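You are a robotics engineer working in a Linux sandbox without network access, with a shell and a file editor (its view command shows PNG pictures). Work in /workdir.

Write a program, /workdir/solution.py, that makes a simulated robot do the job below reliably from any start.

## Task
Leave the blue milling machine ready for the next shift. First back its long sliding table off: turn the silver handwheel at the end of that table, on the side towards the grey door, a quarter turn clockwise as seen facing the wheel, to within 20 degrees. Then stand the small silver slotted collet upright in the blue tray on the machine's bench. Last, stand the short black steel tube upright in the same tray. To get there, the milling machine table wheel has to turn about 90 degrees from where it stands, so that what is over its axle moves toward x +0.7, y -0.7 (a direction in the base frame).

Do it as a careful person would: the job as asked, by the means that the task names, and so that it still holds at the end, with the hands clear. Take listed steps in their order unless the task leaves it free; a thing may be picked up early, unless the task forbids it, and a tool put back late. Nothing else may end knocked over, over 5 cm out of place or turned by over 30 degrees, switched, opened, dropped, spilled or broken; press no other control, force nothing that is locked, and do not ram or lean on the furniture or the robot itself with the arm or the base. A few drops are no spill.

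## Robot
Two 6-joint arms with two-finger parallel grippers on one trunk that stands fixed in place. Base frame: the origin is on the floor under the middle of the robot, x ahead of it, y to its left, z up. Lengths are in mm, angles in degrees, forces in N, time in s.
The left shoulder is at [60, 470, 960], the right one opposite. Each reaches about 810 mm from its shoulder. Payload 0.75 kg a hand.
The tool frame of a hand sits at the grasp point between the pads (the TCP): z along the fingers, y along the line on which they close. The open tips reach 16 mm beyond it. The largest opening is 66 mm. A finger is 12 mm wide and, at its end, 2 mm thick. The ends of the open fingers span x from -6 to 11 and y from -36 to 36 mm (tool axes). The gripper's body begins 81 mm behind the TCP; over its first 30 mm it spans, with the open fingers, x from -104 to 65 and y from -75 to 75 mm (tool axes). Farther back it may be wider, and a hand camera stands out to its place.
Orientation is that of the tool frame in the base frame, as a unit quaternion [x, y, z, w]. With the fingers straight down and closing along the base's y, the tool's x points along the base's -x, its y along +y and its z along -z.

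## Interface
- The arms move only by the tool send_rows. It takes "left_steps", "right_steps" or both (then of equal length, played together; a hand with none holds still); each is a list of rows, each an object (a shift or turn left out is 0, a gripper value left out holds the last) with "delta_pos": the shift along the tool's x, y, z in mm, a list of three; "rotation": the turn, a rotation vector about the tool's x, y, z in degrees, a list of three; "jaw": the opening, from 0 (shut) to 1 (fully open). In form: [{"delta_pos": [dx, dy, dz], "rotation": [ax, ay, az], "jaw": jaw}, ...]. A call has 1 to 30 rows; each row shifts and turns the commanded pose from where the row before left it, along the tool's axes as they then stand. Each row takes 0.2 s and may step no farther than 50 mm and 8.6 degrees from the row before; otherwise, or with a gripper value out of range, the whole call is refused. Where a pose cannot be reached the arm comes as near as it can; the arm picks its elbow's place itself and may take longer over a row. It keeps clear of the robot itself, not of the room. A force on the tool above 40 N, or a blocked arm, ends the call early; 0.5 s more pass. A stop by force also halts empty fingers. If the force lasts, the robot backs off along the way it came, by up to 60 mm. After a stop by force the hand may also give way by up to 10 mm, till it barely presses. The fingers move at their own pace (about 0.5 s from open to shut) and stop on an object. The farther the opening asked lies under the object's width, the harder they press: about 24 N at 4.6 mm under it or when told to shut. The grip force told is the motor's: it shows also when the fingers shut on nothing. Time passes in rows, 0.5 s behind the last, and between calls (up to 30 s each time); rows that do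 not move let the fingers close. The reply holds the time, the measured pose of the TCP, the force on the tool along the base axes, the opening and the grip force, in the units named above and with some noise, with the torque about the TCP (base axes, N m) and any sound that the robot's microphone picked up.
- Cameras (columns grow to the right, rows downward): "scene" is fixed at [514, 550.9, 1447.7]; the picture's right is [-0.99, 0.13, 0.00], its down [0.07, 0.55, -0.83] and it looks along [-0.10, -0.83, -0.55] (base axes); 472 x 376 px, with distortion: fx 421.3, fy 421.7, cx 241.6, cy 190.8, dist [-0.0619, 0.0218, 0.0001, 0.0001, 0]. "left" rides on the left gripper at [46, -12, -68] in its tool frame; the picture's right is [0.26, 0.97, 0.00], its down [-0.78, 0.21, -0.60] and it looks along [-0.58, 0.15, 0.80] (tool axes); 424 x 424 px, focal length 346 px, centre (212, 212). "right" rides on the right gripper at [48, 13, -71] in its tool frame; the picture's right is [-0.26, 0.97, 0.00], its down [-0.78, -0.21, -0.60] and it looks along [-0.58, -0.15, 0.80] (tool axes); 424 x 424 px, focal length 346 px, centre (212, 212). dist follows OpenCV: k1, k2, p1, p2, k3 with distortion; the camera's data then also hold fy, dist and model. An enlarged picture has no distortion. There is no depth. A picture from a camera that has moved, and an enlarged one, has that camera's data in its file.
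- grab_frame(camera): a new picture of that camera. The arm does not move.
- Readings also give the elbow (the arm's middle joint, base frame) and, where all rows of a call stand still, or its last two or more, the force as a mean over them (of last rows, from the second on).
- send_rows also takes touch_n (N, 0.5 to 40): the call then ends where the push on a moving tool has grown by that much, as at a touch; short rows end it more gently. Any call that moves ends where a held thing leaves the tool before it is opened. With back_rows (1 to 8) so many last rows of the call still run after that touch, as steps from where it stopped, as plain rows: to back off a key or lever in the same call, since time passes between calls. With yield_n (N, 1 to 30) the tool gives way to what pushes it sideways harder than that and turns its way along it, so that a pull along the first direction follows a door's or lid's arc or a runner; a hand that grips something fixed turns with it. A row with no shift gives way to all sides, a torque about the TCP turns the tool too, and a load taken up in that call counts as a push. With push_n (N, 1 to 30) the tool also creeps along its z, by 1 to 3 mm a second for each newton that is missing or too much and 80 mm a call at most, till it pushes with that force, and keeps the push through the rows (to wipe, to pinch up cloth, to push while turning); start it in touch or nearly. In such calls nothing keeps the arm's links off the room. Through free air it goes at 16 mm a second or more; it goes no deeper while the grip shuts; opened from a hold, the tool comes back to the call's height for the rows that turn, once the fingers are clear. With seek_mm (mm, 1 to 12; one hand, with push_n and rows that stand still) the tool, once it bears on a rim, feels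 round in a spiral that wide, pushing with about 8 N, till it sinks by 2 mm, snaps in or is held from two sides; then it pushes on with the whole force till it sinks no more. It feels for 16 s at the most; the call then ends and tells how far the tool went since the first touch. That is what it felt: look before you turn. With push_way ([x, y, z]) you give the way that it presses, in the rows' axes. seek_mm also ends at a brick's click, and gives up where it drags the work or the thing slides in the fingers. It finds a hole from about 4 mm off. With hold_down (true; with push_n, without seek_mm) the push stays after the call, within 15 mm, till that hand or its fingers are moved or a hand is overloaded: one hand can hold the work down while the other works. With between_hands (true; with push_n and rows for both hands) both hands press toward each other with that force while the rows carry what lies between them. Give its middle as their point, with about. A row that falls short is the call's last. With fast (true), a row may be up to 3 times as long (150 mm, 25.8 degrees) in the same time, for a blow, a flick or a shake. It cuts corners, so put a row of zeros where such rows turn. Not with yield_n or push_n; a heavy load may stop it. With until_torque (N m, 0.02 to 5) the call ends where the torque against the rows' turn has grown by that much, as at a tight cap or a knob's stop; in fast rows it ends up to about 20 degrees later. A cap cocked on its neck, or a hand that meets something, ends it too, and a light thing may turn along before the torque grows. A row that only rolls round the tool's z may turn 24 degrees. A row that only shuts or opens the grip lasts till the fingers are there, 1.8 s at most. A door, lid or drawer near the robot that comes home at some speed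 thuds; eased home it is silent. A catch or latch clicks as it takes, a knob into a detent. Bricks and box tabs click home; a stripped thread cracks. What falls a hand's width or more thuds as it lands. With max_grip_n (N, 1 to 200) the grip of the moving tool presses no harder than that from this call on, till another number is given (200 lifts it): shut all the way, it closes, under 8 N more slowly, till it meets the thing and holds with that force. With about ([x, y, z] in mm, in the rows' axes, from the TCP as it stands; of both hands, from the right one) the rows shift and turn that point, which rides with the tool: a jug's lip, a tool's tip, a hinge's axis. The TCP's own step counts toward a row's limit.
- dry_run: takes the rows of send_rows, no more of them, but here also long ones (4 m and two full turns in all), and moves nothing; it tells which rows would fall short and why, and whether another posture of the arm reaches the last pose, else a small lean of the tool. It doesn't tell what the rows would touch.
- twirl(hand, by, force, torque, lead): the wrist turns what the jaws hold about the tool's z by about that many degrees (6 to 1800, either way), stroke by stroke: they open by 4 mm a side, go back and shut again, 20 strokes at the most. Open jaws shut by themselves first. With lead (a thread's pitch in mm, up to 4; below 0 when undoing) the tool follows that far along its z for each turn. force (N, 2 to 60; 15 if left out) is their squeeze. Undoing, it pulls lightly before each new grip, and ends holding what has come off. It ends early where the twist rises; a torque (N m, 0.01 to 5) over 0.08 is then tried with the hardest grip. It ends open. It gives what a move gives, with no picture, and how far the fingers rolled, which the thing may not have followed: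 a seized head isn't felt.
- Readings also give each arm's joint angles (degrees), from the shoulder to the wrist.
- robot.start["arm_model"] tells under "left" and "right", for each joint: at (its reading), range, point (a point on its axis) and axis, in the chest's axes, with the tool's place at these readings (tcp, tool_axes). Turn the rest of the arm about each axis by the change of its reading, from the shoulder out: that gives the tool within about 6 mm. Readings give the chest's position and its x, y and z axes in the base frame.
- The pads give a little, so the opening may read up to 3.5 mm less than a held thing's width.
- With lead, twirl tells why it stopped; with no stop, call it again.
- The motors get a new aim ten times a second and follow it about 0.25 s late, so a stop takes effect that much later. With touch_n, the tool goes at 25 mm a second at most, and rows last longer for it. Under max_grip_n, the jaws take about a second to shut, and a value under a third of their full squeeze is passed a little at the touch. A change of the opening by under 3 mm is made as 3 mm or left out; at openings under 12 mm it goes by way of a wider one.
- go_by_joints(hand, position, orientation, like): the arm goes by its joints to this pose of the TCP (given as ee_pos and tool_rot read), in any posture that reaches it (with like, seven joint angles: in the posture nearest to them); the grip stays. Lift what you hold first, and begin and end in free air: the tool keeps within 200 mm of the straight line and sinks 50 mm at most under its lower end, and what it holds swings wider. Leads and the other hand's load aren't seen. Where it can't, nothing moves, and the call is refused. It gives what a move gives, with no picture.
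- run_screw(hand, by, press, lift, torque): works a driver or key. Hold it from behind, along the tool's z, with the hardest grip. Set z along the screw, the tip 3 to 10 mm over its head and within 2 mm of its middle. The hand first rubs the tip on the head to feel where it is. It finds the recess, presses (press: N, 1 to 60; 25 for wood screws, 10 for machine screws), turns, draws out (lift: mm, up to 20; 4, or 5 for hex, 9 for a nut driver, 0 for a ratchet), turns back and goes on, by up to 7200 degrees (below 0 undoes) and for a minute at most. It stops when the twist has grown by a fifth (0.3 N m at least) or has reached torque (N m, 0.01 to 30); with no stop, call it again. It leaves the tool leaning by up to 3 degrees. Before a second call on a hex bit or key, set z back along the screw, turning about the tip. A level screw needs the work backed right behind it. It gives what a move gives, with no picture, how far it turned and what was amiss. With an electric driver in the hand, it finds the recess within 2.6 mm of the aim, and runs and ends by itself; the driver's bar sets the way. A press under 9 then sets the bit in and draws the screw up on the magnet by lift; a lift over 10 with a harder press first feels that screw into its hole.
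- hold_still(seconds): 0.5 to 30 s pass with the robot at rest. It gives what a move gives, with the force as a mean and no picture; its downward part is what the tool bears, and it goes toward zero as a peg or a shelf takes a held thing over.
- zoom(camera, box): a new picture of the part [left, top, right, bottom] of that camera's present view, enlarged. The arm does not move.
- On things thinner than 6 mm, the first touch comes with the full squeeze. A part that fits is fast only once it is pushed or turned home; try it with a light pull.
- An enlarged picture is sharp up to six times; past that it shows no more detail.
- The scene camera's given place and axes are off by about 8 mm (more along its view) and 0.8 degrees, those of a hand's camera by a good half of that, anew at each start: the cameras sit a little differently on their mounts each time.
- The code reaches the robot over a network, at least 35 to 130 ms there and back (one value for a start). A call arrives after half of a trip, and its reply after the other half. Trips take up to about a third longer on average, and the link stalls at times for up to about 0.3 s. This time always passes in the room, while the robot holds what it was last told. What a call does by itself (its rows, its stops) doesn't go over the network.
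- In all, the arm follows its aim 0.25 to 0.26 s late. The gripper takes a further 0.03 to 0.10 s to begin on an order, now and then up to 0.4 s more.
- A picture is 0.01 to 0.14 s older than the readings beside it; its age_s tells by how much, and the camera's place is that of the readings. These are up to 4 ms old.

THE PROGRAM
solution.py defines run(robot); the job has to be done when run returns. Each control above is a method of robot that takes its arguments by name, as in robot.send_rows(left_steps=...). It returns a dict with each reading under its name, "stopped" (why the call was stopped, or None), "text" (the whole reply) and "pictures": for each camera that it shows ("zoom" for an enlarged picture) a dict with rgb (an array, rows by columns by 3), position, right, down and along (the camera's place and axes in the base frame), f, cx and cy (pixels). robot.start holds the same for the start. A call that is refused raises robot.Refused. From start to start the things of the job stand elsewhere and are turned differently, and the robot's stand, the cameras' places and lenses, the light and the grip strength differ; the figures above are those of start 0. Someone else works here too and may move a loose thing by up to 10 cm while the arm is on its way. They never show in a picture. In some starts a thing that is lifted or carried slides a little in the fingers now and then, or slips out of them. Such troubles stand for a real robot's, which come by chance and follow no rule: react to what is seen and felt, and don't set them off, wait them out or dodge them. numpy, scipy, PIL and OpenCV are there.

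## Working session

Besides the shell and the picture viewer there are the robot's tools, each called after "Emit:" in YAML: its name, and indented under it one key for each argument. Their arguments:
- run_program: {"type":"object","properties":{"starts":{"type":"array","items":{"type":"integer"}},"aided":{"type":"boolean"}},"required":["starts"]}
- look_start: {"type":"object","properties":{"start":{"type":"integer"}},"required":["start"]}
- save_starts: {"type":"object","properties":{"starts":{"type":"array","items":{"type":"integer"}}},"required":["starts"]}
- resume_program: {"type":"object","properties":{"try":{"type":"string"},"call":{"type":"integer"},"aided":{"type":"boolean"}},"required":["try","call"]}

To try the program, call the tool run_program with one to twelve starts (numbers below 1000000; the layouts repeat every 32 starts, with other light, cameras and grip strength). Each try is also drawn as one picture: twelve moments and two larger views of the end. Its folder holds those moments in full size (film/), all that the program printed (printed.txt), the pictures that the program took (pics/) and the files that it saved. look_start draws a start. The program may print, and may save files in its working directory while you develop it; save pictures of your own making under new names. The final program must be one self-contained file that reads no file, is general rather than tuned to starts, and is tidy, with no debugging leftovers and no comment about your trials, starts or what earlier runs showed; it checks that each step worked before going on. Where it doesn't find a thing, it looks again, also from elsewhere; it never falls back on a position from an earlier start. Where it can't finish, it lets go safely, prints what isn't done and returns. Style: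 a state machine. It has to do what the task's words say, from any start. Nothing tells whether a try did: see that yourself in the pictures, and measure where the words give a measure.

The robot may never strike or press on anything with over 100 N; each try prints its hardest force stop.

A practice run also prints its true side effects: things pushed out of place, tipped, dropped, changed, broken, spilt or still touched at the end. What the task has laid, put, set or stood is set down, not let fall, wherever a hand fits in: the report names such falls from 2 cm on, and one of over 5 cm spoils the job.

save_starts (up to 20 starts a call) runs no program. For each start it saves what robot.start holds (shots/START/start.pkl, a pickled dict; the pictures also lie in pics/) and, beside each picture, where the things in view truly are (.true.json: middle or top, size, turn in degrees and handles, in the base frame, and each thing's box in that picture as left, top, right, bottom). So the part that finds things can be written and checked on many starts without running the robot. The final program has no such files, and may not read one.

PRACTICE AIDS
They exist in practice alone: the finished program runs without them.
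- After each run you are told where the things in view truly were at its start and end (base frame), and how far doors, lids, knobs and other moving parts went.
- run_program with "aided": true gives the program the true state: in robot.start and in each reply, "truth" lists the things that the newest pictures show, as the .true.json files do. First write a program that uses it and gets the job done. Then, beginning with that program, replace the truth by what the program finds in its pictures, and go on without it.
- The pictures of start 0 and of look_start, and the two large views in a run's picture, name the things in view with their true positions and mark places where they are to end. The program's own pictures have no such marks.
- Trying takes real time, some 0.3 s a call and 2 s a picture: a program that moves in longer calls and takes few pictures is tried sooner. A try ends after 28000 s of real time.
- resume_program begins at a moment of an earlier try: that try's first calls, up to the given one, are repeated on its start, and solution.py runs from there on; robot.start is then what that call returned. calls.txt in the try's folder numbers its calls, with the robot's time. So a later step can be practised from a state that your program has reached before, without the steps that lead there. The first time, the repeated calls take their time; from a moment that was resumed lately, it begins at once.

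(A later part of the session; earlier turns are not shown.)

```bash
cd /workdir/dev; cat p6_room.py p7_plan.py
```

```text
# ---------------------------------------------------------------- what is where, and the ways through it

STAND = np.array([(-200, -610, 0), (180, 610, 835)], float)
BENCH = np.array([(-518, -46, 0), (200, 950, BENCH_Z)], float)
TRAY_BOTTOM = np.array([(*-TRAY_HALF, 0), (*TRAY_HALF, TRAY_FLOOR)])
MILL_BOXES = np.array([(s.corners.min(0), s.corners.max(0)) for s in MILL_SOLIDS] + [
    ((-25, 0, 1025), (25, 50, 1075)),           # the wheel's shaft
    ((-105, 130, 1079), (40, 230, 1160)),       # the tool clamped on the table
    ((-172, 185, 1110), (-90, 215, 1125)),      # its rod
    ((-125, 260, 945), (130, 560, 1170)),       # the saddle and the vice
    ((-275, 280, 1300), (100, 520, 1700)),      # the head
], float)
MARGIN = 25.0                           # room wanted on the way
GRAZE = 3.0                             # by how much the balls may overstate the hand


def to_boxes(points, boxes):
    beyond = np.maximum(boxes[:, 0] - points[..., None, :], points[..., None, :] - boxes[:, 1])
    return (np.linalg.norm(np.maximum(beyond, 0), axis=-1) + np.minimum(beyond.max(-1), 0)).min(-1)


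def to_line(points, corners):
    steps, offsets = np.diff(corners, axis=0), points[..., None, :] - corners[:-1]
    share = np.clip((offsets * steps).sum(-1) / (steps ** 2).sum(-1), 0, 1)
    return np.linalg.norm(offsets - share[..., None] * steps, axis=-1).min(-1)


def to_cylinder(points, radius, low, high):
    across = np.hypot(points[..., 0], points[..., 1]) - radius
    along = np.maximum(low - points[..., 2], points[..., 2] - high)
    return np.hypot(np.maximum(across, 0), np.maximum(along, 0)) + np.minimum(np.maximum(across, along), 0)


def to_tray_walls(points):
    beyond = np.abs(points[..., :2]) - (TRAY_HALF - 11)
    across = np.linalg.norm(np.maximum(beyond, 0), axis=-1) + np.minimum(beyond.max(-1), 0) - 11
    across = np.abs(across + TRAY_WALL / 2) - TRAY_WALL / 2
    above = points[..., 2] - TRAY_HEIGHT
    return np.where(above > 0, np.hypot(np.maximum(across, 0), above), across)


Load = namedtuple("Load", "thing grip")     # grip: the thing's frame in the tool's frame
Stage = namedtuple("Stage", "joints opening load", defaults=[None])


class Room:
    """The present belief about the mill, the crank, the tray and the loose things."""

    def __init__(self, arms):
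        self.arms = arms
        self.mill = self.crank = self.tray = None
        self.things = {}
        self.vain_picks = []                # tool poses in which the present thing was reached for and not taken
        self.scene_error = np.eye(4)        # takes the scene camera from its given place to its true one

    def shift(self, change):
        self.mill, self.scene_error = change @ self.mill, change @ self.scene_error
        self.tray = None if self.tray is None else change @ self.tray
        self.things = {thing: change @ frame for thing, frame in self.things.items()}

    def in_tray(self, point):
        return self.tray is not None and (np.abs(place(inverse(self.tray), point)[:2]) < TRAY_HALF).all()

    def off_bench(self, points):
        """How far outside the bench's outline the points are; below zero over the bench."""
        return to_boxes(place(inverse(self.mill), points)[..., :2], BENCH[None, :, :2])

    def has_place_for(self, frame, leave_out):
        """Whether something can be there: on the bench, and not inside something else."""
        return self.off_bench(frame[:3, 3]) < 0 and self.distance(frame[:3, 3], leave_out) > 5

    def stands_in_tray(self, thing):
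        frame = self.things[thing]
        return self.in_tray(frame[:3, 3]) and max(frame[2, 2] * np.cos(np.radians(thing.ends))) > 0.95

    def put(self, what, frame, eye):
        """Notes where the tray or a thing was seen from the eye, and rests it on what lies under it."""
        at, level = frame[:3, 3], turn(UP * heading(frame[:3, 0]))
        if what == "tray":
            self.tray = pose((*at[:2], BENCH_Z), level)
            return
        axes = frame[:3, :3] if on_its_side(frame) else level @ turn([180 * (frame[2, 2] < 0), 0, 0])
        if on_its_side(frame) and len(what.ends) > 1 and what in self.things:
            last = self.things[what]
            top = last[:3, 2] if on_its_side(last) else at - last[:3, 3]        # it falls away from its foot
            axes = axes @ turn([180 * (top @ axes[:, 2] < 0), 0, 0])
        height = BENCH_Z + TRAY_FLOOR * self.in_tray(at) - (what.body.corners @ axes[2]).min()
        self.things[what] = pose(at + (eye - at) * (height - at[2]) / (eye - at)[2], axes)

    def screens(self, leave_out=()):
        """What may stand between a camera and what it looks at."""
        screens = [(self.mill, MILL_SOLIDS + (CABLE_BALLS,))]
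        if self.tray is not None and "tray" not in leave_out:
            screens.append((self.tray, TRAY_WALLS))
        return screens + [(frame, [thing.body]) for thing, frame in self.things.items() if thing not in leave_out]

    def hidden(self, point, eyes, leave_out=()):
        """Whether the point is hidden from each of the eyes."""
        return np.any([solid.hides(place(inverse(where), eyes), place(inverse(where), point))
                       for where, solids in self.screens(leave_out) for solid in solids], axis=0)

    def distance(self, points, leave_out=()):
        """From the points to everything except the robot and what things rest on."""
        on_mill = place(inverse(self.mill), points)
        result = np.minimum(to_boxes(on_mill, MILL_BOXES), to_line(on_mill, CABLE) - CABLE_RADIUS)
        if "crank" not in leave_out:
            if self.crank is None:
                frame, radius = HUB, CRANK_ARM + CRANK_RADIUS
            else:
                frame, radius = wheel_frame(self.crank) @ pose((CRANK_ARM, 0, 0)), CRANK_RADIUS
            result = np.minimum(result, to_cylinder(place(inverse(frame), on_mill), radius, 0, CRANK_END))
        if self.tray is not None and "tray" not in leave_out:
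            result = np.minimum(result, to_tray_walls(place(inverse(self.tray), points)))
        for thing, frame in self.things.items():
            if thing not in leave_out:
                local = place(inverse(frame), points)
                result = np.minimum(result, to_cylinder(local, thing.radius, -thing.height / 2, thing.height / 2))
        return result

    def clearance(self, arm, joints, opening, load=None, leave_out=(), travelling=False):
        """The room left round the arm and its load in each posture.

        On its way the arm also keeps off the other arm, and above whatever may stand on the bench.
        """
        tools, centres, radii = arm.balls(joints, opening)
        if load:
            leave_out = tuple(leave_out) + (load.thing,)
        on_mill = place(inverse(self.mill), centres)
        gaps = np.minimum(self.distance(centres, leave_out), to_boxes(centres, STAND[None]))
        gaps = np.minimum(gaps, to_boxes(on_mill, BENCH[None]))
        if self.tray is not None:
            gaps = np.minimum(gaps, to_boxes(place(inverse(self.tray), centres), TRAY_BOTTOM[None]))
        if travelling:
            gaps = np.minimum(gaps, to_boxes(on_mill, BENCH[None] + UP * (TUBE.height - 10)))
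            for other in (other.body() for other in self.arms if other is not arm):
                big = other.radii > 12
                apart = np.linalg.norm(centres[:, :, None] - other.centres[big], axis=-1) - other.radii[big]
                gaps = np.minimum(gaps, apart.min(-1) - 15)
        gaps = (gaps - radii).min(1)
        if load:
            reach = load.thing.height / 2 - load.thing.radius * 0.6
            core = carried(tools, place(load.grip, np.linspace(-reach, reach, 4)[:, None] * UP))
            gaps = np.minimum(gaps, self.distance(core, leave_out).min(1) - load.thing.radius)
        return gaps

    def cheapest(self, arm, stages, bias=0.0, limit=np.inf, **options):
        """The cost and index of the least awkward choice; each stage holds a posture for each choice."""
        cost = bias + np.max([arm.strain(stage.joints) for stage in stages], axis=0)
        cost[np.ptp([stage.joints[:, 3] for stage in stages], axis=0) > 70] = np.inf
        order, best = np.argsort(cost), (np.inf, 0)
        for batch in np.array_split(order, len(order) // 150 + 1):
            for stage in stages:
                batch = batch[cost[batch] < min(limit, best[0])]
                if len(batch):
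                    room = self.clearance(arm, stage.joints[batch], stage.opening, stage.load, **options)
                    cost[batch] += np.where(room > -GRAZE, 5 * np.exp(-np.maximum(room, -GRAZE) / 6), np.inf)
            best = min([best, *zip(cost[batch], batch)])
        return best

    def route(self, arm, goal, load=None):
        """Postures along the shortest way to the goal that keeps clear, or None."""
        start = arm.tool
        outward = unit(((start + goal)[:3, 3] / 2 - arm.shoulder) * [1, 1, 0])
        stops = [pose(arm.shoulder + outward * reach + UP * 130, aim(heading(outward), 20)) for reach in (300, 420)]
        for tool, back, lift, pull in itertools.product((start, goal), (0, 60), (0, 50, 130), (0, 100, 220)):
            if back or lift or pull:
                inward = unit((arm.shoulder - tool[:3, 3]) * [1, 1, 0])
                stops.append(nudged(backed(tool, back), UP * lift + inward * pull))
        stops = arm.joints([start, goal] + stops)
        places = arm.forward(stops)[0][:, :3, 3]
        room = self.clearance(arm, stops, arm.opening, load, travelling=True)
        lengths = np.linalg.norm(places[:, None] - places, axis=-1) + 0.5 * np.abs(stops[:, None] - stops).max(-1)

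        @functools.cache
        def spare(i, j):
            path = arm.swing(stops[i], stops[j], 15, 6)
            from_ends = np.linalg.norm(arm.forward(path)[0][:, None, :3, 3] - places[:2], axis=-1)
            wanted = np.minimum((room[:2] - 2 + 0.2 * from_ends).min(1), MARGIN)
            return (self.clearance(arm, path, arm.opening, load, travelling=True) - wanted).min()

        usable = 2 + np.flatnonzero((np.isfinite(arm.strain(stops)) & (room > 5))[2:])
        ways = [(0, 1)] + [(0, k, 1) for k in usable] + [(0, i, j, 1) for i, j in itertools.permutations(usable, 2)]
        ways.sort(key=lambda way: sum(lengths[leg] + 15 for leg in zip(way, way[1:])))
        for allowed, way in itertools.product((0, -8), ways):
            legs = list(zip(way, way[1:]))
            if all(spare(*leg) >= allowed for leg in sorted(legs, key=lambda leg: min(leg) > 1)):
                return np.vstack([[*arm.swing(stops[i], stops[j]), stops[j]] for i, j in legs])
        return None


# ---------------------------------------------------------------- choosing grips, places and viewpoints

CRANK_HOLD = 63.0                       # where along the crank it is gripped
CRANK_CREEP = 0.12                      # mm that it rolls toward the fingertips for each degree that it turns
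LEANS = sorted([*range(10, 71, 5), -30, -40, -50, -60, 80, 90, 110, 135], key=lambda lean: abs(lean - 22))
TRAY_SPOTS = np.array(list(itertools.product(np.linspace(-54, 54, 13), np.linspace(-27, 27, 7), [TRAY_FLOOR])))

Choice = namedtuple("Choice", "cost tool")
Plan = namedtuple("Plan", "cost arm grip pick place")


def approach_opening(thing, frame):
    return 2 * thing.radius + (13 if on_its_side(frame) else 22)


def release_opening(thing):
    return 2 * thing.radius + 14


def all_round(frames, tool):
    """The tool, given in a thing's frame, carried round the thing as it is in each of the frames."""
    turns = poses(np.zeros((48, 3)), turn(np.outer(np.arange(48) * 7.5, UP)))
    return (np.reshape(frames, (-1, 1, 4, 4)) @ turns @ tool).reshape(-1, 4, 4)


def between_pads(thing, grip):
    """Whether the fingers can be holding a thing that has this frame in the tool's frame."""
    *across, along = place(inverse(grip), PAD)
    return abs(grip[1, 3]) < 5 and abs(grip[1, 2]) < 0.3 and np.hypot(*across) < 18 and abs(along) < thing.height


def aligned(tool, grip, frame):
    """The pose nearest to the tool's in which the gripped thing's middle and axis are those of the frame."""
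    axis = (tool @ grip)[:3, 2]
    wanted = frame[:3, 2] * np.sign(axis @ frame[:3, 2])
    axes = turn(unit(np.cross(axis, wanted)) * angle_between(axis, wanted)) @ tool[:3, :3]
    return pose(frame[:3, 3] - axes @ grip[:3, 3], axes)


def grips(thing):
    """Ways to hold the thing, each with how much it is disliked."""
    for end, shallow, lean in itertools.product(thing.ends, (0, 1), LEANS):
        height = (thing.hold + 3 * shallow) * (1 if abs(lean) < 80 else 0.5 if abs(lean) <= 90 else -0.3)
        tool = pose(axes=turn([end, 0, 0])) @ backed(tool_at(UP * height, aim(0, lean)), 4 * shallow)
        yield inverse(tool), min(((abs(lean) - 22) / 30) ** 2, 4) + 2.5 * shallow


def choose_pick(room, arm, thing, grip, limit=np.inf):
    tools = all_round(room.things[thing], inverse(grip))
    stages = [Stage(arm.joints(stage), approach_opening(thing, room.things[thing]))
              for stage in (tools, backed(tools, 20), backed(tools, 40), backed(tools, 70))]
    stages += [Stage(arm.joints(raised(tools, height)), 2 * thing.radius) for height in (20, 45)]
    blind = room.hidden(room.things[thing][:3, 3], carried(backed(tools, 30), [arm.mount[:3, 3]])[:, 0], [thing])
    tried = sum(np.linalg.norm((tools - vain)[:, :3, :3], axis=(1, 2)) < 0.45 for vain in room.vain_picks)
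    cost, k = room.cheapest(arm, stages, 2.0 * blind + 8.0 * tried, limit, leave_out=[thing])
    return Choice(cost, tools[k])


def choose_place(room, arm, load, targets, dislikes, limit=np.inf):
    """The best tool pose in which the load rests in one of the target frames."""
    thing, tools = load.thing, all_round(targets, inverse(load.grip))
    bias = np.repeat(dislikes, len(tools) // len(targets))
    open_ = bias + arm.strain(arm.joints(tools)) < limit
    if not open_.any():
        return Choice(np.inf, None)
    tools = tools[open_]
    stages = [Stage(arm.joints(tools), release_opening(thing), load)]
    stages += [Stage(arm.joints(backed(tools, back)), release_opening(thing)) for back in (20, 40, 70)]
    stages += [Stage(arm.joints(raised(tools, height)), 2 * thing.radius, load) for height in (25, 55)]
    cost, k = room.cheapest(arm, stages, bias[open_], limit, leave_out=[thing])
    return Choice(cost, tools[k])


def tray_targets(room, thing):
    """Frames of the thing standing in the tray, and how much each is disliked.

    The middle is left for the other thing, and the end that was up is to be up again.
    """
    frames = [standing(thing, foot, end) for end in thing.ends for foot in place(room.tray, TRAY_SPOTS)]
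    dislikes = [20 * bool(end) + ((abs(x) - 32) / 28) ** 2 for end in thing.ends for x in TRAY_SPOTS[:, 0]]
    return np.array(frames), np.array(dislikes)


def bench_targets(room, thing):
    """Frames on the bench from which the thing can be taken anew: standing, or else lying with its top to an arm."""
    frames, dislikes = [], []
    for spot in bench_spots(35):
        foot = place(room.mill, spot)
        if room.off_bench(foot) < -55 and not room.in_tray(foot):
            arm = min(room.arms, key=lambda arm: np.linalg.norm(foot - arm.shoulder))
            cramped = 4 * np.exp(-room.distance(foot + UP * 30, [thing]) / 60)
            frames += [standing(thing, foot), lying(thing, foot, arm.azimuth(foot) + 180)]
            dislikes += [cramped, cramped + 20]
    return np.array(frames), np.array(dislikes)


def all_targets(room, thing, detour):
    """The targets in the tray and, disliked by `detour` more, those on the bench."""
    in_tray, on_bench = tray_targets(room, thing), bench_targets(room, thing)
    return np.vstack([in_tray[0], on_bench[0]]), np.r_[in_tray[1], on_bench[1] + detour]


def plan_move(room, thing, targets, dislikes):
    """The best way to pick the thing up and rest it in one of the target frames, or None."""
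    best = Plan(np.inf, None, None, None, None)
    for (grip, dislike), arm in itertools.product(grips(thing), room.arms):
        pick = choose_pick(room, arm, thing, grip, best.cost - dislike)
        cost = dislike + pick.cost
        if cost < best.cost:
            put = choose_place(room, arm, Load(thing, grip), targets, dislikes, best.cost - cost)
            if cost + put.cost < best.cost:
                best = Plan(cost + put.cost, arm, grip, pick.tool, put.tool)
    return best if best.arm else None


def choose_vantage(room, arm, point, distance, side, load=None, leave_out=()):
    """A tool pose from which the hand's camera sees the point, as nearly as may be from the given side."""
    sidelong, pitch, farther, row = np.array(list(itertools.product(
        range(-60, 61, 10), range(-30, 81, 10), (1.0, 1.3, 1.7), (-0.3,) if load else (-0.2, 0.2)))).T
    axes = link_axes(arm.azimuth(point) + sidelong, pitch - 90)
    rays = (axes @ unit(arm.mount[:3, 2] + row[:, None] * arm.mount[:3, 1])[..., None])[..., 0]
    eyes = point - rays * distance * farther[:, None]
    tools = poses(eyes - axes @ arm.mount[:3, 3], axes)
    bias = 8 * (1 + rays @ unit(side)) + 4 * (farther - 1) + 3 * row + 8 * room.hidden(point, eyes, leave_out)
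    if load:
        bias += 0.2 * np.maximum(room.off_bench(tools[:, :3, 3]) + 40, 0)
    cost, k = room.cheapest(arm, [Stage(arm.joints(tools), FULL_OPENING, load)], bias, travelling=True)
    return Choice(cost, tools[k])


def crank_point(room, angle):
    return place(room.mill @ wheel_frame(angle), (CRANK_ARM, 0, CRANK_HOLD))


def crank_paths(room, arm, joints, angles):
    """For postures that hold the crank at the first angle, those that hold it at each of the angles.

    Elbow and forearm keep still: a nearly straight elbow that folds makes the arm feel a force that is not there.
    """
    moving, axle = [0, 1, 4, 5], room.mill[:3, 1]

    def held(postures, creep):
        tools = arm.forward(postures)[0] @ arm.error
        return np.c_[carried(tools, [PAD + UP * creep])[:, 0], 100 * tools[:, :3, 1] @ axle]

    start, paths = held(joints, 0), [joints]
    for angle in angles[1:]:
        joints, creep = joints.copy(), CRANK_CREEP * abs(angle - angles[0])
        wanted = start + np.r_[crank_point(room, angle) - crank_point(room, angles[0]), 0]
        for _ in range(4):
            now = held(joints, creep)
            slopes = np.stack([held(joints + 0.1 * np.eye(6)[k], creep) - now for k in moving], axis=2) / 0.1
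            joints[:, moving] += np.clip(np.linalg.pinv(slopes) @ (wanted - now)[..., None], -12, 12)[..., 0]
        joints[np.linalg.norm(held(joints, creep) - wanted, axis=1) > 1, 2] = 0
        paths.append(joints)
    return np.array(paths)


def plan_stroke(room, arms, end):
    """The arm and the tool pose at the crank that best take it on to the angle."""
    point, axle, options = crank_point(room, room.crank), room.mill[:3, 1], []
    for arm in arms:
        tools = []
        for sidelong, pitch, flip in itertools.product(range(-45, 46, 5), range(30, 116, 5), (1, -1)):
            along = aim(arm.azimuth(point) + sidelong, pitch)[:, 2]
            across = unit(np.cross(axle, along)) * flip
            tools.append(tool_at(point, np.c_[np.cross(across, along), across, along]))
        tools = np.array(tools)
        tools = tools[np.isfinite(arm.strain(arm.joints(tools)))]
        if len(tools):
            paths = crank_paths(room, arm, arm.joints(tools), np.linspace(room.crank, end, 4))
            ends = arm.forward(paths[-1])[0] @ arm.error
            stages = [*paths, arm.joints(backed(tools, 60)), arm.joints(backed(ends, 60))]
            bias = 2 * (tools[:, :3, 2] @ axle) ** 2 + 3 * (tools[:, :3, 0] @ axle > 0) + (paths[0, :, 3] / 80) ** 2
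            cost, k = room.cheapest(arm, [Stage(joints, FULL_OPENING) for joints in stages], bias,
                                    leave_out=["crank"], travelling=True)
            options.append((cost, arm, tools[k]))
    cost, arm, hold = min(options, key=lambda option: option[0], default=(np.inf, None, None))
    if not np.isfinite(cost):
        raise Setback("no arm can hold the crank through its turn")
    return arm, hold
```

```bash
cd /workdir/runs/023_start98; sed -n 1,110p log.txt | cut -c1-230
```

```text
PARK cpu 0 err [0. 0. 0.] [0. 0. 0.]
    mount right 1 [4.4 2.1 0.9]
      t 2.3 r 7 at [ 244.7 -357.8 1107.1] q [ 32. 106.  96.  -1.  98.   1.] lead [-0.3  0.3  0.1  0.1  0.3 -0.4] F [9. 7. 6.] 66.0 0.0  
    mount right 2 [4.3 2.1 0.8]
    mount left 1 [-3.1 -1.9  0.2]
      t 6.3 l 14 at [ 158.3  278.8 1107.7] q [-62. 107.  96.  -1.  98.   0.] lead [ 0.3 -0.  -0.  -0.  -0.1  0.6] F [ 5. -9.  8.] 66.0 0.0  
    mount left 2 [-2.7 -1.7 -0.1]
FIND_MILL cpu 1 err [0. 0. 0.] [0. 0. 0.]
    #1 mill 0.56/0.80
  mill [ 800.4 -151.     0. ] 0.1919124464003566
READ_WHEEL cpu 7 err [0. 0. 0.] [0. 0. 0.]
      t 19.2 r 25 at [ 706.2 -287.8 1074.9] q [  5.  38.  33.  49.  56. -60.] lead [-0.   0.1  0.4 -0.  -0.6 -0.3] F [-15.  -1.  -0.] 66.0 0.2  
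    mount right 3 [4.7 2.1 1.3]
    #2 wheel 0.64/0.98 angle -122.7 moved [7.6 8.5 0. ] hand [-1.  -1.1  2.2] [ 3.2 -1.1 -1.1]
GRIP_CRANK cpu 10 err [-1.2  0.1 -2.4] [ 0.4 -3.2  1.6]
      t 26.9 r 24 at [ 721.  -209.7 1014.1] q [  26.   38.   57. -110.   20.   24.] lead [ 0.1  2.6  0.8 -1.  -0.   1. ] F [20. 10. -7.] 66.0 0.1  
    mount right 4 [4.7 1.9 1.3]
    #3 wheel 0.59/0.87 angle -125.0 moved [-3.6  7.2  0. ] hand [ 0.8 -1.5 -3.1] [ 1.   0.8 -5.1]
      t 30.2 r 6 at [ 716.1 -201.1 1024.3] q [ 28.  39.  54. -85.  19.  -2.] lead [ 0.1  2.6 -0.1 -0.2  0.   0.1] F [ 1.  0. -8.] 66.0 0.1  
      t 31.8 r 5 at [ 749.8 -199.8 1023.8] q [ 26.  32.  40. -69.  20. -19.] lead [-0.1  0.   0.  -0.9  0.2  0.9] F [-19. -10.   4.] 66.0 0.1  
    mount right 5 [4.7 1.9 1.3]
    #4 wheel 0.60/0.86 angle -125.7 moved [-0.1 -0.6  0. ] hand [ 0.2  1.7 -0. ] [-0.  -0.   0.3]
      t 34.1 r 4 at [ 773.5 -198.  1015.6] q [ 25.  24.  27. -55.  22. -33.] lead [-0.1 -0.1 -0.1 -1.   0.1  0.9] F [-21. -12.   2.] 66.0 0.1  
      t 37.4 r 3 at [ 774.  -198.7 1012.9] q [ 25.  24.  27. -56.  22. -33.] lead [-0.1  0.2  0.  -0.8 -0.   0.8] F [-16. -11.   3.] 19.2 10.5  
TURN_CRANK cpu 12 err [-1.3  2.9 -0.8] [-0.2  1.3  3.6]
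      t 39.0 r 4 at [ 768.  -198.5 1021.2] q [ 26.  24.  25. -55.  27. -34.] lead [ 0.4  3.5  1.3 -1.9 -0.2  1.5] F [22.  9. -7.] 17.7 12.4  
      t 40.5 r 4 at [ 763.6 -199.  1028.9] q [ 27.  24.  24. -55.  31. -34.] lead [ 0.4  3.6  1.1 -0.9 -0.1  1.2] F [20.  7. -9.] 17.7 12.4  
      t 42.0 r 4 at [ 760.6 -199.3 1037.3] q [ 28.  24.  22. -54.  34. -35.] lead [ 0.4  3.6  1.2 -1.9 -0.1  1.6] F [15.  6. -8.] 17.4 11.8  
      t 43.5 r 4 at [ 758.7 -199.6 1041.8] q [ 28.  24.  21. -55.  35. -36.] lead [ 0.2  3.3  0.3 -1.3 -0.3  1. ] F [  1.  -3. -11.] 17.7 12.9  
      t 44.5 r 2 at [ 758.4 -199.6 1043.6] q [ 28.  24.  21. -55.  36. -35.] lead [-0.1  1.2  0.7 -1.  -0.4  0.6] F [-1. -4. -1.] 17.7 12.1  
      t 46.1 r 3 at [ 758.4 -199.3 1044.1] q [ 28.  24.  21. -54.  36. -36.] lead [-0.1  1.3  1.1 -1.5 -0.6  1.4] F [-15. -10.  -3.] 66.0 0.2  
      t 48.6 r 9 at [ 696.4 -197.6 1062. ] q [ 32.  42.  50. -72.  34. -15.] lead [ 0.2  2.2  0.2 -0.2  0.1  0.2] F [23. 15. -1.] 66.0 0.1  
READ_WHEEL cpu 12 err [-1.3  2.9 -0.8] [-0.2  1.3  3.6]
      t 53.0 r 18 at [ 691.4 -256.6 1072.8] q [ 11.  46.  48.  44.  40. -57.] lead [ 0.   2.3 -0.1  0.3 -0.3 -0.4] F [ 2.  2. -8.] 66.0 0.0  
    mount right 6 [4.7 1.9 1.4]
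    #5 wheel 0.66/0.97 angle -171.1 moved [ 0.4 -3.9  0. ] hand [-0.   0.5  4.3] [ 1.6 -1.6 -0.2]
GRIP_CRANK cpu 14 err [-5.2  3.1 -2.7] [-0.  -0.9  3.8]
      t 59.5 r 17 at [ 699.4 -211.5 1066.5] q [ 26.  46.  54. -51.  19. -36.] lead [ 0.2  1.2  0.3 -0.6 -0.2  0.5] F [13.  8.  2.] 66.0 0.1  
    #6 wheel 0.67/1.00 angle -170.3 moved [-2.2  4.4  0. ] hand [ 0.5 -0.9  0.2] [-0.6  0.2 -1.6]
      t 61.9 r 3 at [ 696.1 -201.5 1067.7] q [ 28.  45.  53. -58.  23. -28.] lead [ 0.1 -0.3 -0.2 -0.5 -0.   0.3] F [-16. -11.   0.] 66.0 0.1  
      t 63.8 r 6 at [ 728.9 -197.2 1051.4] q [ 27.  37.  41. -49.  24. -38.] lead [-0.2 -0.4 -0.6 -0.1  0.2 -0.1] F [-22. -13.  -2.] 66.0 0.1  
    #7 wheel 0.67/0.94 angle -170.3 moved [-0.   0.1  0. ] hand [ 0.  -0.2 -0.6] [-0.1  0.2  0.2]
      t 65.9 r 4 at [ 755.  -196.3 1043.6] q [ 26.  28.  27. -41.  28. -48.] lead [-0.2  0.5  1.3 -1.1 -0.9  1.1] F [-25. -14.  -2.] 66.0 0.1  
      t 69.2 r 3 at [ 755.7 -197.2 1040.8] q [ 26.  28.  27. -41.  28. -47.] lead [-0.   0.5  0.7 -0.8 -0.3  0.7] F [2. 2. 4.] 18.2 10.2  
TURN_CRANK cpu 16 err [-4.   3.4 -2.3] [-0.5  0.6  3.6]
      t 70.7 r 4 at [ 755.6 -196.9 1044.3] q [ 26.  28.  26. -40.  29. -48.] lead [ 0.2  3.7  0.9 -2.1 -0.8  1.4] F [  4.   1. -12.] 17.7 12.7  
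      t 72.2 r 4 at [ 756.  -196.9 1046.5] q [ 26.  28.  26. -40.  28. -48.] lead [ 0.   3.6 -0.3 -0.5 -0.4 -0.5] F [31. 18. -5.] 17.4 11.1  
      t 74.2 r 4 at [ 756.3 -196.9 1047.8] q [ 26.  28.  27. -40.  28. -47.] lead [-0.1  3.9 -0.5 -0.8 -0.7 -0.6] F [9. 8. 2.] 17.4 11.9  
      t 75.6 r 4 at [ 757.1 -196.6 1048.2] q [ 26.  28.  26. -40.  27. -46.] lead [-0.1  4.4 -0.6 -1.1 -0.9 -0.1] F [-3.  1. -3.] 17.2 11.3  
      t 77.1 r 4 at [ 758.4 -196.  1052. ] q [ 26.  28.  27. -42.  26. -45.] lead [-0.2  4.5 -1.   0.2 -0.6 -0.9] F [13. 10.  0.] 16.9 10.9  
      t 79.1 r 4 at [ 760.9 -195.7 1058. ] q [ 25.  28.  27. -43.  24. -44.] lead [-0.1  4.7 -0.9 -0.1 -0.4 -0.4] F [14. 11. -1.] 16.4 12.3  
      t 80.5 r 4 at [ 763.5 -195.4 1065.4] q [ 25.  28.  26. -43.  22. -45.] lead [-0.3  4.6 -0.9 -1.2 -1.1  0.5] F [-1.  2. -3.] 16.4 12.3  
      t 82.0 r 4 at [ 766.8 -195.  1074.8] q [ 24.  28.  26. -45.  19. -44.] lead [-0.6  4.5 -1.2  0.3 -1.  -0.6] F [-7. -3. -6.] 16.4 12.3  
      t 83.3 r 3 at [ 767.8 -195.  1074.5] q [ 24.  28.  26. -45.  18. -44.] lead [ 0.1  1.6  0.5 -0.2  0.   0.3] F [-0.  2. 12.] 16.4 12.7  
      t 85.2 r 3 at [ 768.9 -193.9 1049.7] q [ 24.  27.  27. -45.  19. -43.] lead [-0.   2.9 -0.3 -0.6 -0.3 -0.3] F [-4. -3.  3.] 66.0 0.0  
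      t 86.8 r 9 at [ 746.8 -197.8 1019.5] q [ 25.  33.  42. -62.  15. -25.] lead [  1.3  14.3  15.  -22.2  -0.8  21.9] F [-14. -10.   2.] 66.0 0.0  ['stopped in row 5 (right hand): the force on the tool passed its limit at 40 N (
      t 89.1 r 8 at [ 704.8 -203.5 1069.5] q [ 26.  45.  57. -84.  15.  -2.] lead [-0.1  1.9  0.2  0.4 -0.3 -0.3] F [20.  9. -5.] 66.0 0.1  
READ_WHEEL cpu 16 err [-4.   3.4 -2.3] [-0.5  0.6  3.6]
      t 93.6 r 19 at [ 690.9 -257.9 1073.9] q [ 11.  46.  49.  44.  39. -57.] lead [ 0.   1.9 -0.4 -0.1  0.2  0.3] F [ 2.  2. -8.] 66.0 0.1  
    #8 wheel 0.67/0.97 angle -164.4 moved [ 1.6 -3.9  0. ] hand [-0.2  0.5  1.8] [ 0.8 -0.9 -0.5]
  SETBACK the crank is not where it was
RECOVER cpu 18 err [-5.7  3.7 -3. ] [-0.  -0.6  3.9]
READ_WHEEL cpu 18 err [-5.7  3.7 -3. ] [-0.  -0.6  3.9]
    #9 wheel 0.66/0.97 angle -164.3 moved [-0.  -0.2  0. ] hand [ 0.   0.  -0.4] [ 0.1 -0.1 -0. ]
GRIP_CRANK cpu 19 err [-5.4  3.8 -2.8] [ 0.  -0.7  3.9]
      t 101.4 r 17 at [ 699.9 -209.2 1068.7] q [ 26.  46.  54. -53.  19. -34.] lead [ 0.1 -0.5  0.5  0.1 -0.4 -0. ] F [-4. -2.  3.] 66.0 0.2  
    #10 wheel 0.68/1.00 angle -162.9 moved [-1.7  4.3  0. ] hand [ 0.4 -0.9  0.1] [-0.6 -0.  -1.5]
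      t 103.7 r 3 at [ 698.8 -201.6 1063.6] q [ 28.  44.  53. -58.  23. -28.] lead [ 0.2 -0.6 -0.4  0.2  0.5 -0.2] F [-18. -11.  -0.] 66.0 0.1  
      t 105.5 r 6 at [ 731.1 -197.6 1049. ] q [ 27.  36.  40. -50.  25. -38.] lead [-0.2 -0.5 -0.3  1.3  0.2 -1.1] F [-22. -12.  -1.] 66.0 0.1  
    #11 wheel 0.69/0.93 angle -163.0 moved [0.  0.1 0. ] hand [-0.1 -0.2  0.1] [-0.2  0.3  0.3]
      t 107.5 r 4 at [ 755.3 -196.2 1037.2] q [ 26.  28.  27. -41.  28. -47.] lead [-0.1 -0.2  0.4 -0.1 -0.2 -0. ] F [-25. -16.  -2.] 66.0 0.0  
      t 110.8 r 3 at [ 756.2 -197.7 1036.8] q [ 26.  28.  27. -41.  28. -47.] lead [-0.1  0.1  0.7  0.2 -0.5 -0.1] F [-4. -1.  3.] 18.2 10.2  
TURN_CRANK cpu 21 err [-4.2  3.6 -2.8] [-0.4  0.6  3.6]
      t 112.3 r 4 at [ 755.  -197.7 1040.4] q [ 26.  28.  26. -41.  29. -47.] lead [ 0.2  3.3  0.6  0.1 -0.4 -0.6] F [31. 17. -3.] 18.7 11.4  
      t 113.8 r 4 at [ 754.7 -197.6 1042.3] q [ 26.  28.  26. -42.  29. -46.] lead [ 0.2  3.4 -0.3  1.   0.1 -1.2] F [30. 13. -8.] 18.5 10.8  
      t 115.5 r 4 at [ 754.6 -197.8 1048.5] q [ 26.  28.  25. -42.  30. -46.] lead [ 0.2  3.8  0.5 -0.2 -0.9 -0.5] F [-21. -13.  -5.] 18.2 13.0  ['stopped in row 4 (right hand): the force on the tool passed its limit at 40 N (the 
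      t 117.2 r 5 at [ 755.2 -197.3 1051. ] q [ 26.  28.  25. -42.  30. -46.] lead [-0.1  3.6 -0.7 -0.1 -0.5 -0.8] F [ 21.  13. -11.] 17.7 12.1  
      t 118.6 r 4 at [ 757.  -197.2 1055.2] q [ 26.  28.  25. -42.  29. -46.] lead [-0.   3.9 -0.7  0.1 -0.6 -0.6] F [-10.  -5.  -3.] 17.4 11.4  ['stopped in row 3 (right hand): the force on the tool passed its limit at 40 N (the 
      t 120.2 r 5 at [ 758.7 -196.8 1065.7] q [ 26.  28.  25. -43.  27. -46.] lead [-0.2  3.5 -0.8  0.2 -0.7 -0.7] F [ 17.  10. -12.] 17.2 10.9  
      t 121.7 r 4 at [ 762.4 -196.6 1075.8] q [ 25.  28.  24. -43.  24. -46.] lead [-0.3  3.4 -0.9 -0.  -0.8 -0.2] F [ 17.  12. -12.] 17.9 12.5  
      t 122.8 r 3 at [ 762.7 -196.9 1076.3] q [ 25.  28.  25. -44.  24. -46.] lead [ 0.1  0.7 -0.   0.6  0.5 -0.2] F [-10.  -8.  -3.] 17.9 12.6  ['stopped in row 3 (right hand): the force on the tool passed its limit at 40 N (the 
      t 124.3 r 3 at [ 762.5 -196.7 1075.9] q [ 25.  28.  25. -43.  24. -46.] lead [-0.   0.   0.1 -0.5 -0.2  0.3] F [-10.  -8.  -3.] 65.8 0.0  
      t 126.7 r 9 at [ 697.9 -205.  1093.7] q [ 27.  47.  55. -72.  19. -15.] lead [ 0.   1.6  0.1  1.3 -0.4 -1.6] F [20. 11. -2.] 65.8 0.1  
READ_WHEEL cpu 21 err [-4.2  3.6 -2.8] [-0.4  0.6  3.6]
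      t 131.1 r 18 at [ 686.9 -255.  1077.9] q [ 11.  47.  50.  46.  39. -58.] lead [-0.1 -1.5 -1.7 -0.7  0.7  0.4] F [-20.  -2.  -5.] 65.8 0.0  
    #12 wheel 0.63/0.98 angle 142.8 moved [ 1.1 -3.8  0. ] hand [-0.1  0.5  2.2] [ 0.8 -0.7 -0.1]
SURVEY cpu 22 err [-6.3  3.9 -3.6] [-0.3 -0.4  3.7]
      t 138.4 r 25 at [ 242.3 -354.3 1105.9] q [ 31. 107.  98.   0.  98.  -5.] lead [-0.1 -0.5 -0.3 -0.1  0.8  0. ] F [10.  5.  5.] 65.8 0.1  
    #13 search tray_edges 0.74/0.57 (array([669. , -65.4, 849.8]), array([-0.,  0.,  1.]))
    #14 search collet_edges 0.42/1.00 (array([ 374.6, -116.8,  867.2]), array([ 0., -0.,  1.]))
    #15 search tube_edges 0.73/1.00 (array([439.8, -93.4, 879.9]), array([ 0., -0.,  1.]))
    #16 search collet_edges 0.77/1.00 (array([ 374.5, -116.9,  867.8]), array([-0., -0.,  1.]))
PLAN cpu 26 err [-6.3  3.9 -3.6] [-0.3 -0.4  3.7]
  plan 5.3 right lean 40 [[ 63.4  55.1  92.8 -51.1  51.2 101. ]] [[ 32.4  24.   34.2   4.5  40.4 -11.1]]
APPROACH cpu 28 err [-6.3  3.9 -3.6] [-0.3 -0.4  3.7]
      t 148.5 r 18 at [ 319.9 -107.7  965.8] q [ 59.  64.  79. -10.  71.  60.] lead [-0.2 -0.9 -0.4  0.7 -0.1 -0.5] F [ -8. -12.  -1.] 65.8 0.0  
    #17 track collet_edges 0.75/1.00 at [ 382.3 -120.7  867. ] moved [ 8.3 -4.   0. ] [ 0.   0.  -1.3] hand [-1.6  0.8 -7.9] [1.1 3.5 0.3]
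GRASP cpu 28 err [-3.3  5.   3.9] [-1.4  3.1  3.6]
      t 152.4 r 13 at [ 337.3 -113.1  935.7] q [ 70.  62.  91. -50.  64. 102.] lead [-0.4 -1.   0.4  0.8 -1.  -0.5] F [-0.  2.  6.] 65.8 0.0  
      t 153.9 r 3 at [ 337.2 -113.   933.3] q [ 70.  62.  92. -50.  63. 102.] lead [-0.3 -1.  -0.1  1.  -0.3 -0.7] F [-1.  4.  5.] 45.8 0.0  
    #18 track collet_edges 0.81/1.00 at [ 383.3 -117.4  867. ] moved [1.  3.3 0. ] [0.  0.  1.2] hand [-0.8 -2.6 -4.4] [-1.9  1.2 -0.7]
      t 156.1 r 5 at [ 362.2 -113.7  904.5] q [ 67.  59.  92. -53.  57. 105.] lead [-0.3 -1.   0.5  0.5 -0.9 -0.4] F [-1.  3.  6.] 45.8 0.0  
    #19 track collet_edges 0.79/1.00 at [ 383.4 -117.3  867. ] moved [0.1 0.1 0. ] [0.  0.  0.2] hand [-0.5 -0.2 -0.2] [-0.  -0.4 -0.1]
      t 158.2 r 5 at [ 382.7 -117.3  878.9] q [ 64.  55.  92. -56.  53. 106.] lead [-0.3 -1.  -0.4  0.6 -0.7 -0.5] F [ -7. -12.   4.] 45.8 0.1  
    #20 track collet_edges 0.76/1.00 at [ 383.5 -117.3  867. ] moved [0.1 0.  0. ] [ 0.   0.  -0.4] hand [-0.6 -0.   0.6] [ 0.  -0.4  0. ]
      t 160.3 r 3 at [ 382.5 -116.8  879.5] q [ 64.  55.  92. -56.  53. 106.] lead [-0.3 -0.9 -0.3  0.6 -0.6 -0.5] F [ -6. -12.   3.] 22.1 20.9  
      t 162.3 r 7 at [ 382.4 -119.3  920.6] q [ 64.  59.  90. -52.  57.  99.] lead [-0.3  1.4 -0.7  1.3 -0.  -1.3] F [  1.  -0. -10.] 22.1 20.9  
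CARRY cpu 30 err [0.6 2.1 5.8] [0.4 3.2 2.8]
    #21 track collet_edges 0.78/0.74 at [ 384.6 -120.1  908.3] moved [ 0.6 -0.1 -0.2] [ 0.1 -0.1  0.6] hand [-0. -0. -0.] [0. 0. 0.]
      t 169.1 r 27 at [657.1 -81.5 942.5] q [ 32.  28.  31.   7.  43. -11.] lead [ 0.1 -1.1 -1.   0.   0.2  0.2] F [-24. -16.  -2.] 22.1 21.4  
```

```bash
cd /workdir/runs; for d in 02[23]_*; do echo "$d: $(grep -c 'stop:' $d/log.txt) stops; $(grep SETBACK $d/log.txt | tr '\n' ';' | cut -c1-220)"; done
```

```text
022_start100: 0 stops; 
022_start101: 0 stops; 
022_start102: 0 stops;   SETBACK the tube has left the fingers;
022_start103: 0 stops; 
022_start104: 0 stops; 
022_start105: 0 stops;   SETBACK the tube has left the fingers;
022_start106: 0 stops; 
022_start107: 0 stops; 
022_start96: 0 stops;   SETBACK the right arm was stopped on its way;
022_start97: 0 stops;   SETBACK the collet is not where it was;
022_start98: 0 stops;   SETBACK the tube has left the fingers;
022_start99: 0 stops;   SETBACK the collet has left the fingers;
023_start108: 0 stops; 
023_start109: 0 stops; 
023_start110: 0 stops;   SETBACK the crank is not where it was;
023_start111: 0 stops; 
023_start112: 0 stops; 
023_start113: 0 stops; 
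023_start114: 0 stops; 
023_start115: 0 stops;   SETBACK the tube has slid in the fingers;
023_start116: 0 stops; 
023_start117: 0 stops; 
023_start118: 0 stops; 
023_start98: 0 stops;   SETBACK the crank is not where it was;
```

```bash
cd /workdir/runs/023_start98; sed -n 30,50p calls.txt | cut -c1-200; cat printed.txt | head -30; ls; ls pics | head -30
```

```text
30 69.2 s send_rows
31 70.7 s send_rows
32 72.2 s send_rows
33 74.2 s send_rows
34 75.6 s send_rows
35 77.1 s send_rows
36 79.1 s send_rows
37 80.5 s send_rows
38 82.0 s send_rows
39 83.3 s send_rows
40 85.2 s send_rows
41 86.8 s send_rows
42 89.1 s send_rows
43 93.6 s send_rows
44 93.8 s grab_frame
45 95.5 s grab_frame
46 101.4 s send_rows
47 101.5 s grab_frame
48 103.7 s send_rows
49 105.5 s send_rows
50 105.7 s grab_frame
  stop: 86.8 stopped in row 5 (right hand): the force on the tool passed its limit  [ 25.  33.  42. -62.  15. -25.]
READ_WHEEL: the crank is not where it was
  stop: 115.5 stopped in row 4 (right hand): the force on the tool passed its limit  [ 26.  28.  25. -42.  30. -46.]
  stop: 118.6 stopped in row 3 (right hand): the force on the tool passed its limit  [ 26.  28.  25. -42.  29. -46.]
  stop: 122.8 stopped in row 3 (right hand): the force on the tool passed its limit  [ 25.  28.  25. -44.  24. -46.]
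Done: the wheel is turned by 93 degrees, and the collet and the tube stand in the tray.
end: setbacks 1 cpu 42 {'tube': array([633., -90., 884.]), 'collet': array([663., -81., 872.])}
calls.txt
cases.pkl
f001.jpg
f002.jpg
f003.jpg
f004.jpg
f005.jpg
f006.jpg
f007.jpg
f008.jpg
f009.jpg
f010.jpg
f011.jpg
f012.jpg
f013.jpg
f014.jpg
f015.jpg
f016.jpg
f017.jpg
f018.jpg
f019.jpg
f020.jpg
f021.jpg
f022.jpg
f023.jpg
f024.jpg
f025.jpg
f026.jpg
f027.jpg
f028.jpg
f029.jpg
f030.jpg
f031.jpg
f032.jpg
f033.jpg
f034.jpg
f035.jpg
f036.jpg
f037.jpg
f038.jpg
f039.jpg
f040.jpg
f041.jpg
f042.jpg
f043.jpg
f044.jpg
f045.jpg
f046.jpg
f047.jpg
f048.jpg
f049.jpg
f050.jpg
film
film.png
log.txt
pics
printed.txt
solution.py
000_left.json
000_left.png
000_right.json
000_right.png
000_scene.json
000_scene.png
002_right.json
002_right.png
005_left.json
005_left.png
006_scene.json
006_scene.png
009_right.json
009_right.png
012_right.json
012_right.png
015_right.json
015_right.png
030_right.json
030_right.png
033_right.json
033_right.png
036_right.json
036_right.png
057_right.json
057_right.png
058_right.json
058_right.png
061_right.json
061_right.png
```

```bash
cd /workdir/dev; cat p3_models.py; cat exp_common.py | head -40
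```

```text
# ---------------------------------------------------------------- the mill, its bench and the loose things
# The mill's frame: on the floor under the wheel's hub, y along the axle into the table, z up.

BENCH_Z = 850.0
BENCH_END = ((-518.0, 40.0), (-46.0, 330.0))        # the part of the bench top that faces the robot
HUB = pose((0, 0, 1050), turn([90, 0, 0]))          # the wheel's frame: z out of its face, y up
CRANK_ARM, CRANK_RADIUS, CRANK_END = 46.0, 10.3, 78.0

FOOT = Solid(block((-419, 19), (160, 260), (852, 905), 10))
BASE = Solid(block((-458, 60), (246, 560), (852, 945), 10))
COLUMN = Solid(block((-440, -270), (329, 470), (900, 1700), 9))
BELLOWS = Solid(block((-275, -90), (310, 520), (945, 1000)))
TABLE = Solid(block((-90, 100), (71, 724), (1019, 1079)))
BRACKET = Solid(block((-81, 91), (44, 70), (1020, 1069), 5))
CABINET = Solid(block((-148, 48), (200, 305), (1305, 1560)))
RIM = Solid(circle(55, -7), circle(57.2, -2), circle(57.2, 4.5), circle(53, 9))
CRANK = Solid(*(circle(radius, z, 20) + [CRANK_ARM, 0, 0]
                for radius, z in ((7.5, 12), (CRANK_RADIUS, CRANK_END - 1.3), (8.6, CRANK_END))))
WHEEL = Solid(place(HUB, RIM.corners))
MILL_SOLIDS = (FOOT, BASE, COLUMN, BELLOWS, TABLE, BRACKET, CABINET, WHEEL)
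CABLE = np.array([(-113, 228, 1305), (-126, 209, 1223), (-148, 180, 1156), (-170, 147, 1089), (-191, 128, 1020),
                  (-214, 115, 961), (-245, 106, 912), (-288, 108, 872), (-332, 122, 857), (-382, 142, 856),
                  (-431, 167, 857), (-490, 194, 863), (-525, 200, 858)], float)
CABLE_RADIUS = 7.0
CABLE_BALLS = Balls(chain(CABLE, ANY, 8, UP, closed=False).points, CABLE_RADIUS + 1)

TRAY_HALF, TRAY_HEIGHT, TRAY_WALL, TRAY_FLOOR = np.array([80.0, 50.0]), 39.5, 3.0, 4.5
TRAY = Solid(rounded_rectangle(*TRAY_HALF, 11, 3), rounded_rectangle(*TRAY_HALF, 11, TRAY_HEIGHT))
TRAY_WALLS = [Solid(block((k * 77, k * 80), (-48, 48), (0, TRAY_HEIGHT))) for k in (1, -1)] + \
             [Solid(block((-78, 78), (k * 47, k * 50), (0, TRAY_HEIGHT))) for k in (1, -1)]
COLLET_BODY = Solid(circle(12.1, 17, 24), circle(12.1, -2, 24), circle(8.8, -17, 24))
TUBE_BODY = Solid(circle(15.1, 30), circle(15.1, -30))


def dark_line(start, end, facing, width, spacing):
    start, end = np.array(start, float), np.array(end, float)
    side = unit(np.cross(end - start, facing)) * width / 2
    return joined([chain([start + s, end + s], DARK, spacing, (start + end) / 2, closed=False) for s in (side, -side)])


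GROOVES = joined([dark_line((x, -25, BENCH_Z), (x, 150, BENCH_Z), UP, 3.4, 10) for x in -375.3 + 143.8 * np.arange(4)]
                 + [dark_line((-515, -29.8, BENCH_Z), (190, -29.8, BENCH_Z), UP, 3.4, 15)])
WHEEL_FACE = joined([chain(circle(radius, z), kind, spacing, UP * z) for radius, z, kind, spacing
                     in ((46, 9.5, ANY, 8), (39.5, 0.5, DARK, 10), (14, 7, ANY, 5), (4.9, 10, DARK, 3))])
CRANK_FACE = chain(circle(8.6, CRANK_END) + [CRANK_ARM, 0, 0], ANY, 3, (CRANK_ARM, 0, CRANK_END))


def rim_edges(eye):
    return joined([contour(RIM, ANY, 6, eye)] + [WHEEL_FACE] * int(unit(eye)[2] > 0.3))


def wheel_edges(eye):
    crank = contour(CRANK, ANY, 2, eye)
    return joined([in_sight(rim_edges(eye), [CRANK], eye), only(crank, crank.points[:, 2] > 14)]
                  + [CRANK_FACE] * int(eye[2] > CRANK_END + 15))


def table_end_edges(eye):
    edges = joined([contour(BRACKET, BLUE, 9, eye), contour(TABLE, ANY, 15, eye)])
    edges = in_sight(only(edges, edges.points[:, 1] < 250), (WHEEL, BRACKET, TABLE), eye)
    return joined([edges, in_sight(together((rim_edges, HUB))(eye), (BRACKET, TABLE), eye)])


def mill_edges(eye):
    parts = [GROOVES] + [contour(solid, BLUE, 12, eye) for solid in (FOOT, BASE, COLUMN)]
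    return joined([in_sight(joined(parts), MILL_SOLIDS, eye), table_end_edges(eye)])


def wheel_frame(angle):
    """The wheel's frame on the mill with x toward its crank; the angle counts anticlockwise as seen facing it."""
    return HUB @ pose(axes=turn(UP * angle))


TRAY_INNER_RIM = chain(rounded_rectangle(*(TRAY_HALF - TRAY_WALL), 8, TRAY_HEIGHT), DARK, 8, UP * TRAY_HEIGHT)
TRAY_OUTER_RIM = chain(rounded_rectangle(*TRAY_HALF, 11, TRAY_HEIGHT), BRIGHT, 8, UP * TRAY_HEIGHT)


def tray_edges(eye):
    near = (np.cross(TRAY_OUTER_RIM.tangents, UP) * (eye - TRAY_OUTER_RIM.points)).sum(1) > 0
    return joined([contour(TRAY, BLUE, 4, eye), TRAY_INNER_RIM, only(TRAY_OUTER_RIM, near)])


SLOT_SIDES = circle(1, 0, 6)
COLLET_FACE = joined([chain(circle(2.4, 17), DARK, 1.5, UP * 17)]
                     + [dark_line(side * 3.5 + UP * 17, side * 11.5 + UP * 17, UP, 1.1, 2.7) for side in SLOT_SIDES])
COLLET_SLOTS = [dark_line(side * 12.2 + UP * 17, side * 12.2 - UP * 8, side, 1.1, 3.5) for side in SLOT_SIDES]
COLLET_RIM = chain(circle(12.1, 17), ANY, 2.5, UP * 17)
COLLET_FOOT = chain(circle(8.8, -17), ANY, 2.5, UP * -17)
TUBE_BORE = chain(circle(9, 30), DARK, 3, UP * 30)
TUBE_RIM = chain(circle(15.1, 30), BRIGHT, 4, UP * 30)


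def near_side(rim, eye):
    return only(rim, (rim.outward * (eye - rim.points)).sum(1) > 0)


def collet_edges(eye):
    parts = [contour(COLLET_BODY, ANY, 2, eye)]
    if unit(eye - UP * 17)[2] > 0.2:
        parts += [COLLET_FACE, near_side(COLLET_RIM, eye)]
    if unit(eye + UP * 17)[2] < -0.2:
        parts.append(near_side(COLLET_FOOT, eye))
    return joined(parts + [slot for side, slot in zip(SLOT_SIDES, COLLET_SLOTS) if unit(eye - side * 12) @ side > 0.3])


def tube_edges(eye):
    outline = contour(TUBE_BODY, DARK, 2.5, eye)
    for end in (1, -1):
        if unit(eye * [1, 1, end] - UP * 30)[2] > 0.04:
            face = joined([TUBE_BORE, near_side(TUBE_RIM, eye)])
            return joined([outline._replace(kinds=np.where(outline.points[:, 2] * end > 29.9, ANY, DARK)),
                           face._replace(points=face.points * [1, 1, end])])
    return outline


# A thing's frame lies in its middle, with z toward its top. It is gripped at the height `hold` in that frame.
# `spins` are the turns about z that look different; `ends` are the turns about x that leave it the same.
Thing = namedtuple("Thing", "name radius height hold body edges spins ends")
COLLET = Thing("collet", 12.0, 34.0, 8.0, COLLET_BODY, collet_edges, (0, 12, 24, 36, 48), (0,))
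TUBE = Thing("tube", 16.0, 60.0, 12.0, TUBE_BODY, tube_edges, (0,), (0, 180))


def fingers(opening, padding=0.0):
    """The two fingers in the tool's frame."""
    tip = block((-2 - padding, 8 + padding), (-0.4 - padding, 1.2 + padding), (15 + padding,))
    root = np.array([(-21, 4.7, -40), (19.4, 4.7, -40), (19.4, 24.6, -40), (-21, 15, -40)])
    if padding:
        root = np.vstack([block((-27, 27), (3.5, 28), (-44,)), block((-30, 30), (5, 30), (-64,))])
    return [Solid((np.vstack([tip, root]) + [0, opening / 2, 0]) * [1, k, 1]) for k in (1, -1)]


def finger_edges(opening):
    solids = fingers(opening)

    def model(eye):
        edges = joined([contour(solid, DARK, 1.0, eye) for solid in solids])
        return only(edges, edges.points[:, 2] > -20)
    return model
import numpy as np, pickle
from scipy.spatial.transform import Rotation as Rot
LOG=[]
def tool_axes(az,pitch):
    a,p=np.radians([az,pitch]); h=np.array([np.cos(a),np.sin(a),0]); z=h*np.sin(p)-np.array([0,0,1.])*np.cos(p)
    y=np.array([-h[1],h[0],0]); return np.c_[np.cross(y,z),y,z]
class Arm:
    def __init__(s,robot,side):
        s.robot=robot;s.side=side;s.read(robot.start);s.cp,s.cR=s.p.copy(),s.R.copy()
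        s.sh=np.array([60,470 if side=='left' else -470,960.])
    def read(s,r):
        s.r=r;s.p=np.array(r[s.side+'_ee_pos']);s.R=Rot.from_quat(r[s.side+'_tool_rot']).as_matrix()
    def az(s,p): return np.degrees(np.arctan2(p[1]-s.sh[1],p[0]-s.sh[0]))
    def rows(s,rows,tag='',**k):
        r=s.robot.send_rows(**{s.side+'_steps':rows},**k); s.read(r); LOG.append((tag,s.side,s.cp.copy(),s.cR.copy(),r))
        print(tag,'t',r['time'],'err',(s.p-s.cp).round(1),np.degrees(Rot.from_matrix(s.R@s.cR.T).as_rotvec()).round(1),'F',r[s.side+'_ft_force'],'j',r[s.side+'_joint angles'],r[s.side+'_opening'],r[s.side+'_grasp_force'],r['stopped'],list(r.get('pictures',{})))
        return r
    def go(s,p,R=None,tag='',step=25,turn=6,tail=0,jaw=None,**k):
        p=np.array(p,float); R=s.cR if R is None else R
        rv=Rot.from_matrix(s.cR.T@R).as_rotvec(); n=int(max(1,np.ceil(np.linalg.norm(p-s.cp)/step),np.ceil(np.degrees(np.linalg.norm(rv))/turn)))
        n=min(n,30-tail); rows=[]
        for i in range(n):
            Ri=s.cR@Rot.from_rotvec(rv*i/n).as_matrix()
            rows.append(dict(delta_pos=(Ri.T@(p-s.cp)/n).tolist(),rotation=np.degrees(rv/n).tolist()))
        rows+=[{'delta_pos':[0,0,0]} for _ in range(tail)]
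        if jaw is not None: rows[0]['jaw']=jaw
        s.cp,s.cR=p,R
        return s.rows(rows,tag,**k)
    def pic(s,tag,box=None,cam=None):
        cam=cam or s.side
        r=s.robot.zoom(camera=cam,box=box) if box else s.robot.grab_frame(camera=cam)
        LOG.append((tag,s.side,s.p.copy(),s.R.copy(),r)); return r
def mframe(st):
    w=[t for t in st['truth'] if 'wheel' in t['name']][0]
    a=np.array(w['axis'],float);a/=np.linalg.norm(a); x=np.cross(a,[0,0,1.]); o=np.array(w['pivot'],float);o[2]=0
    return np.c_[x,a,[0,0,1.]],o
```

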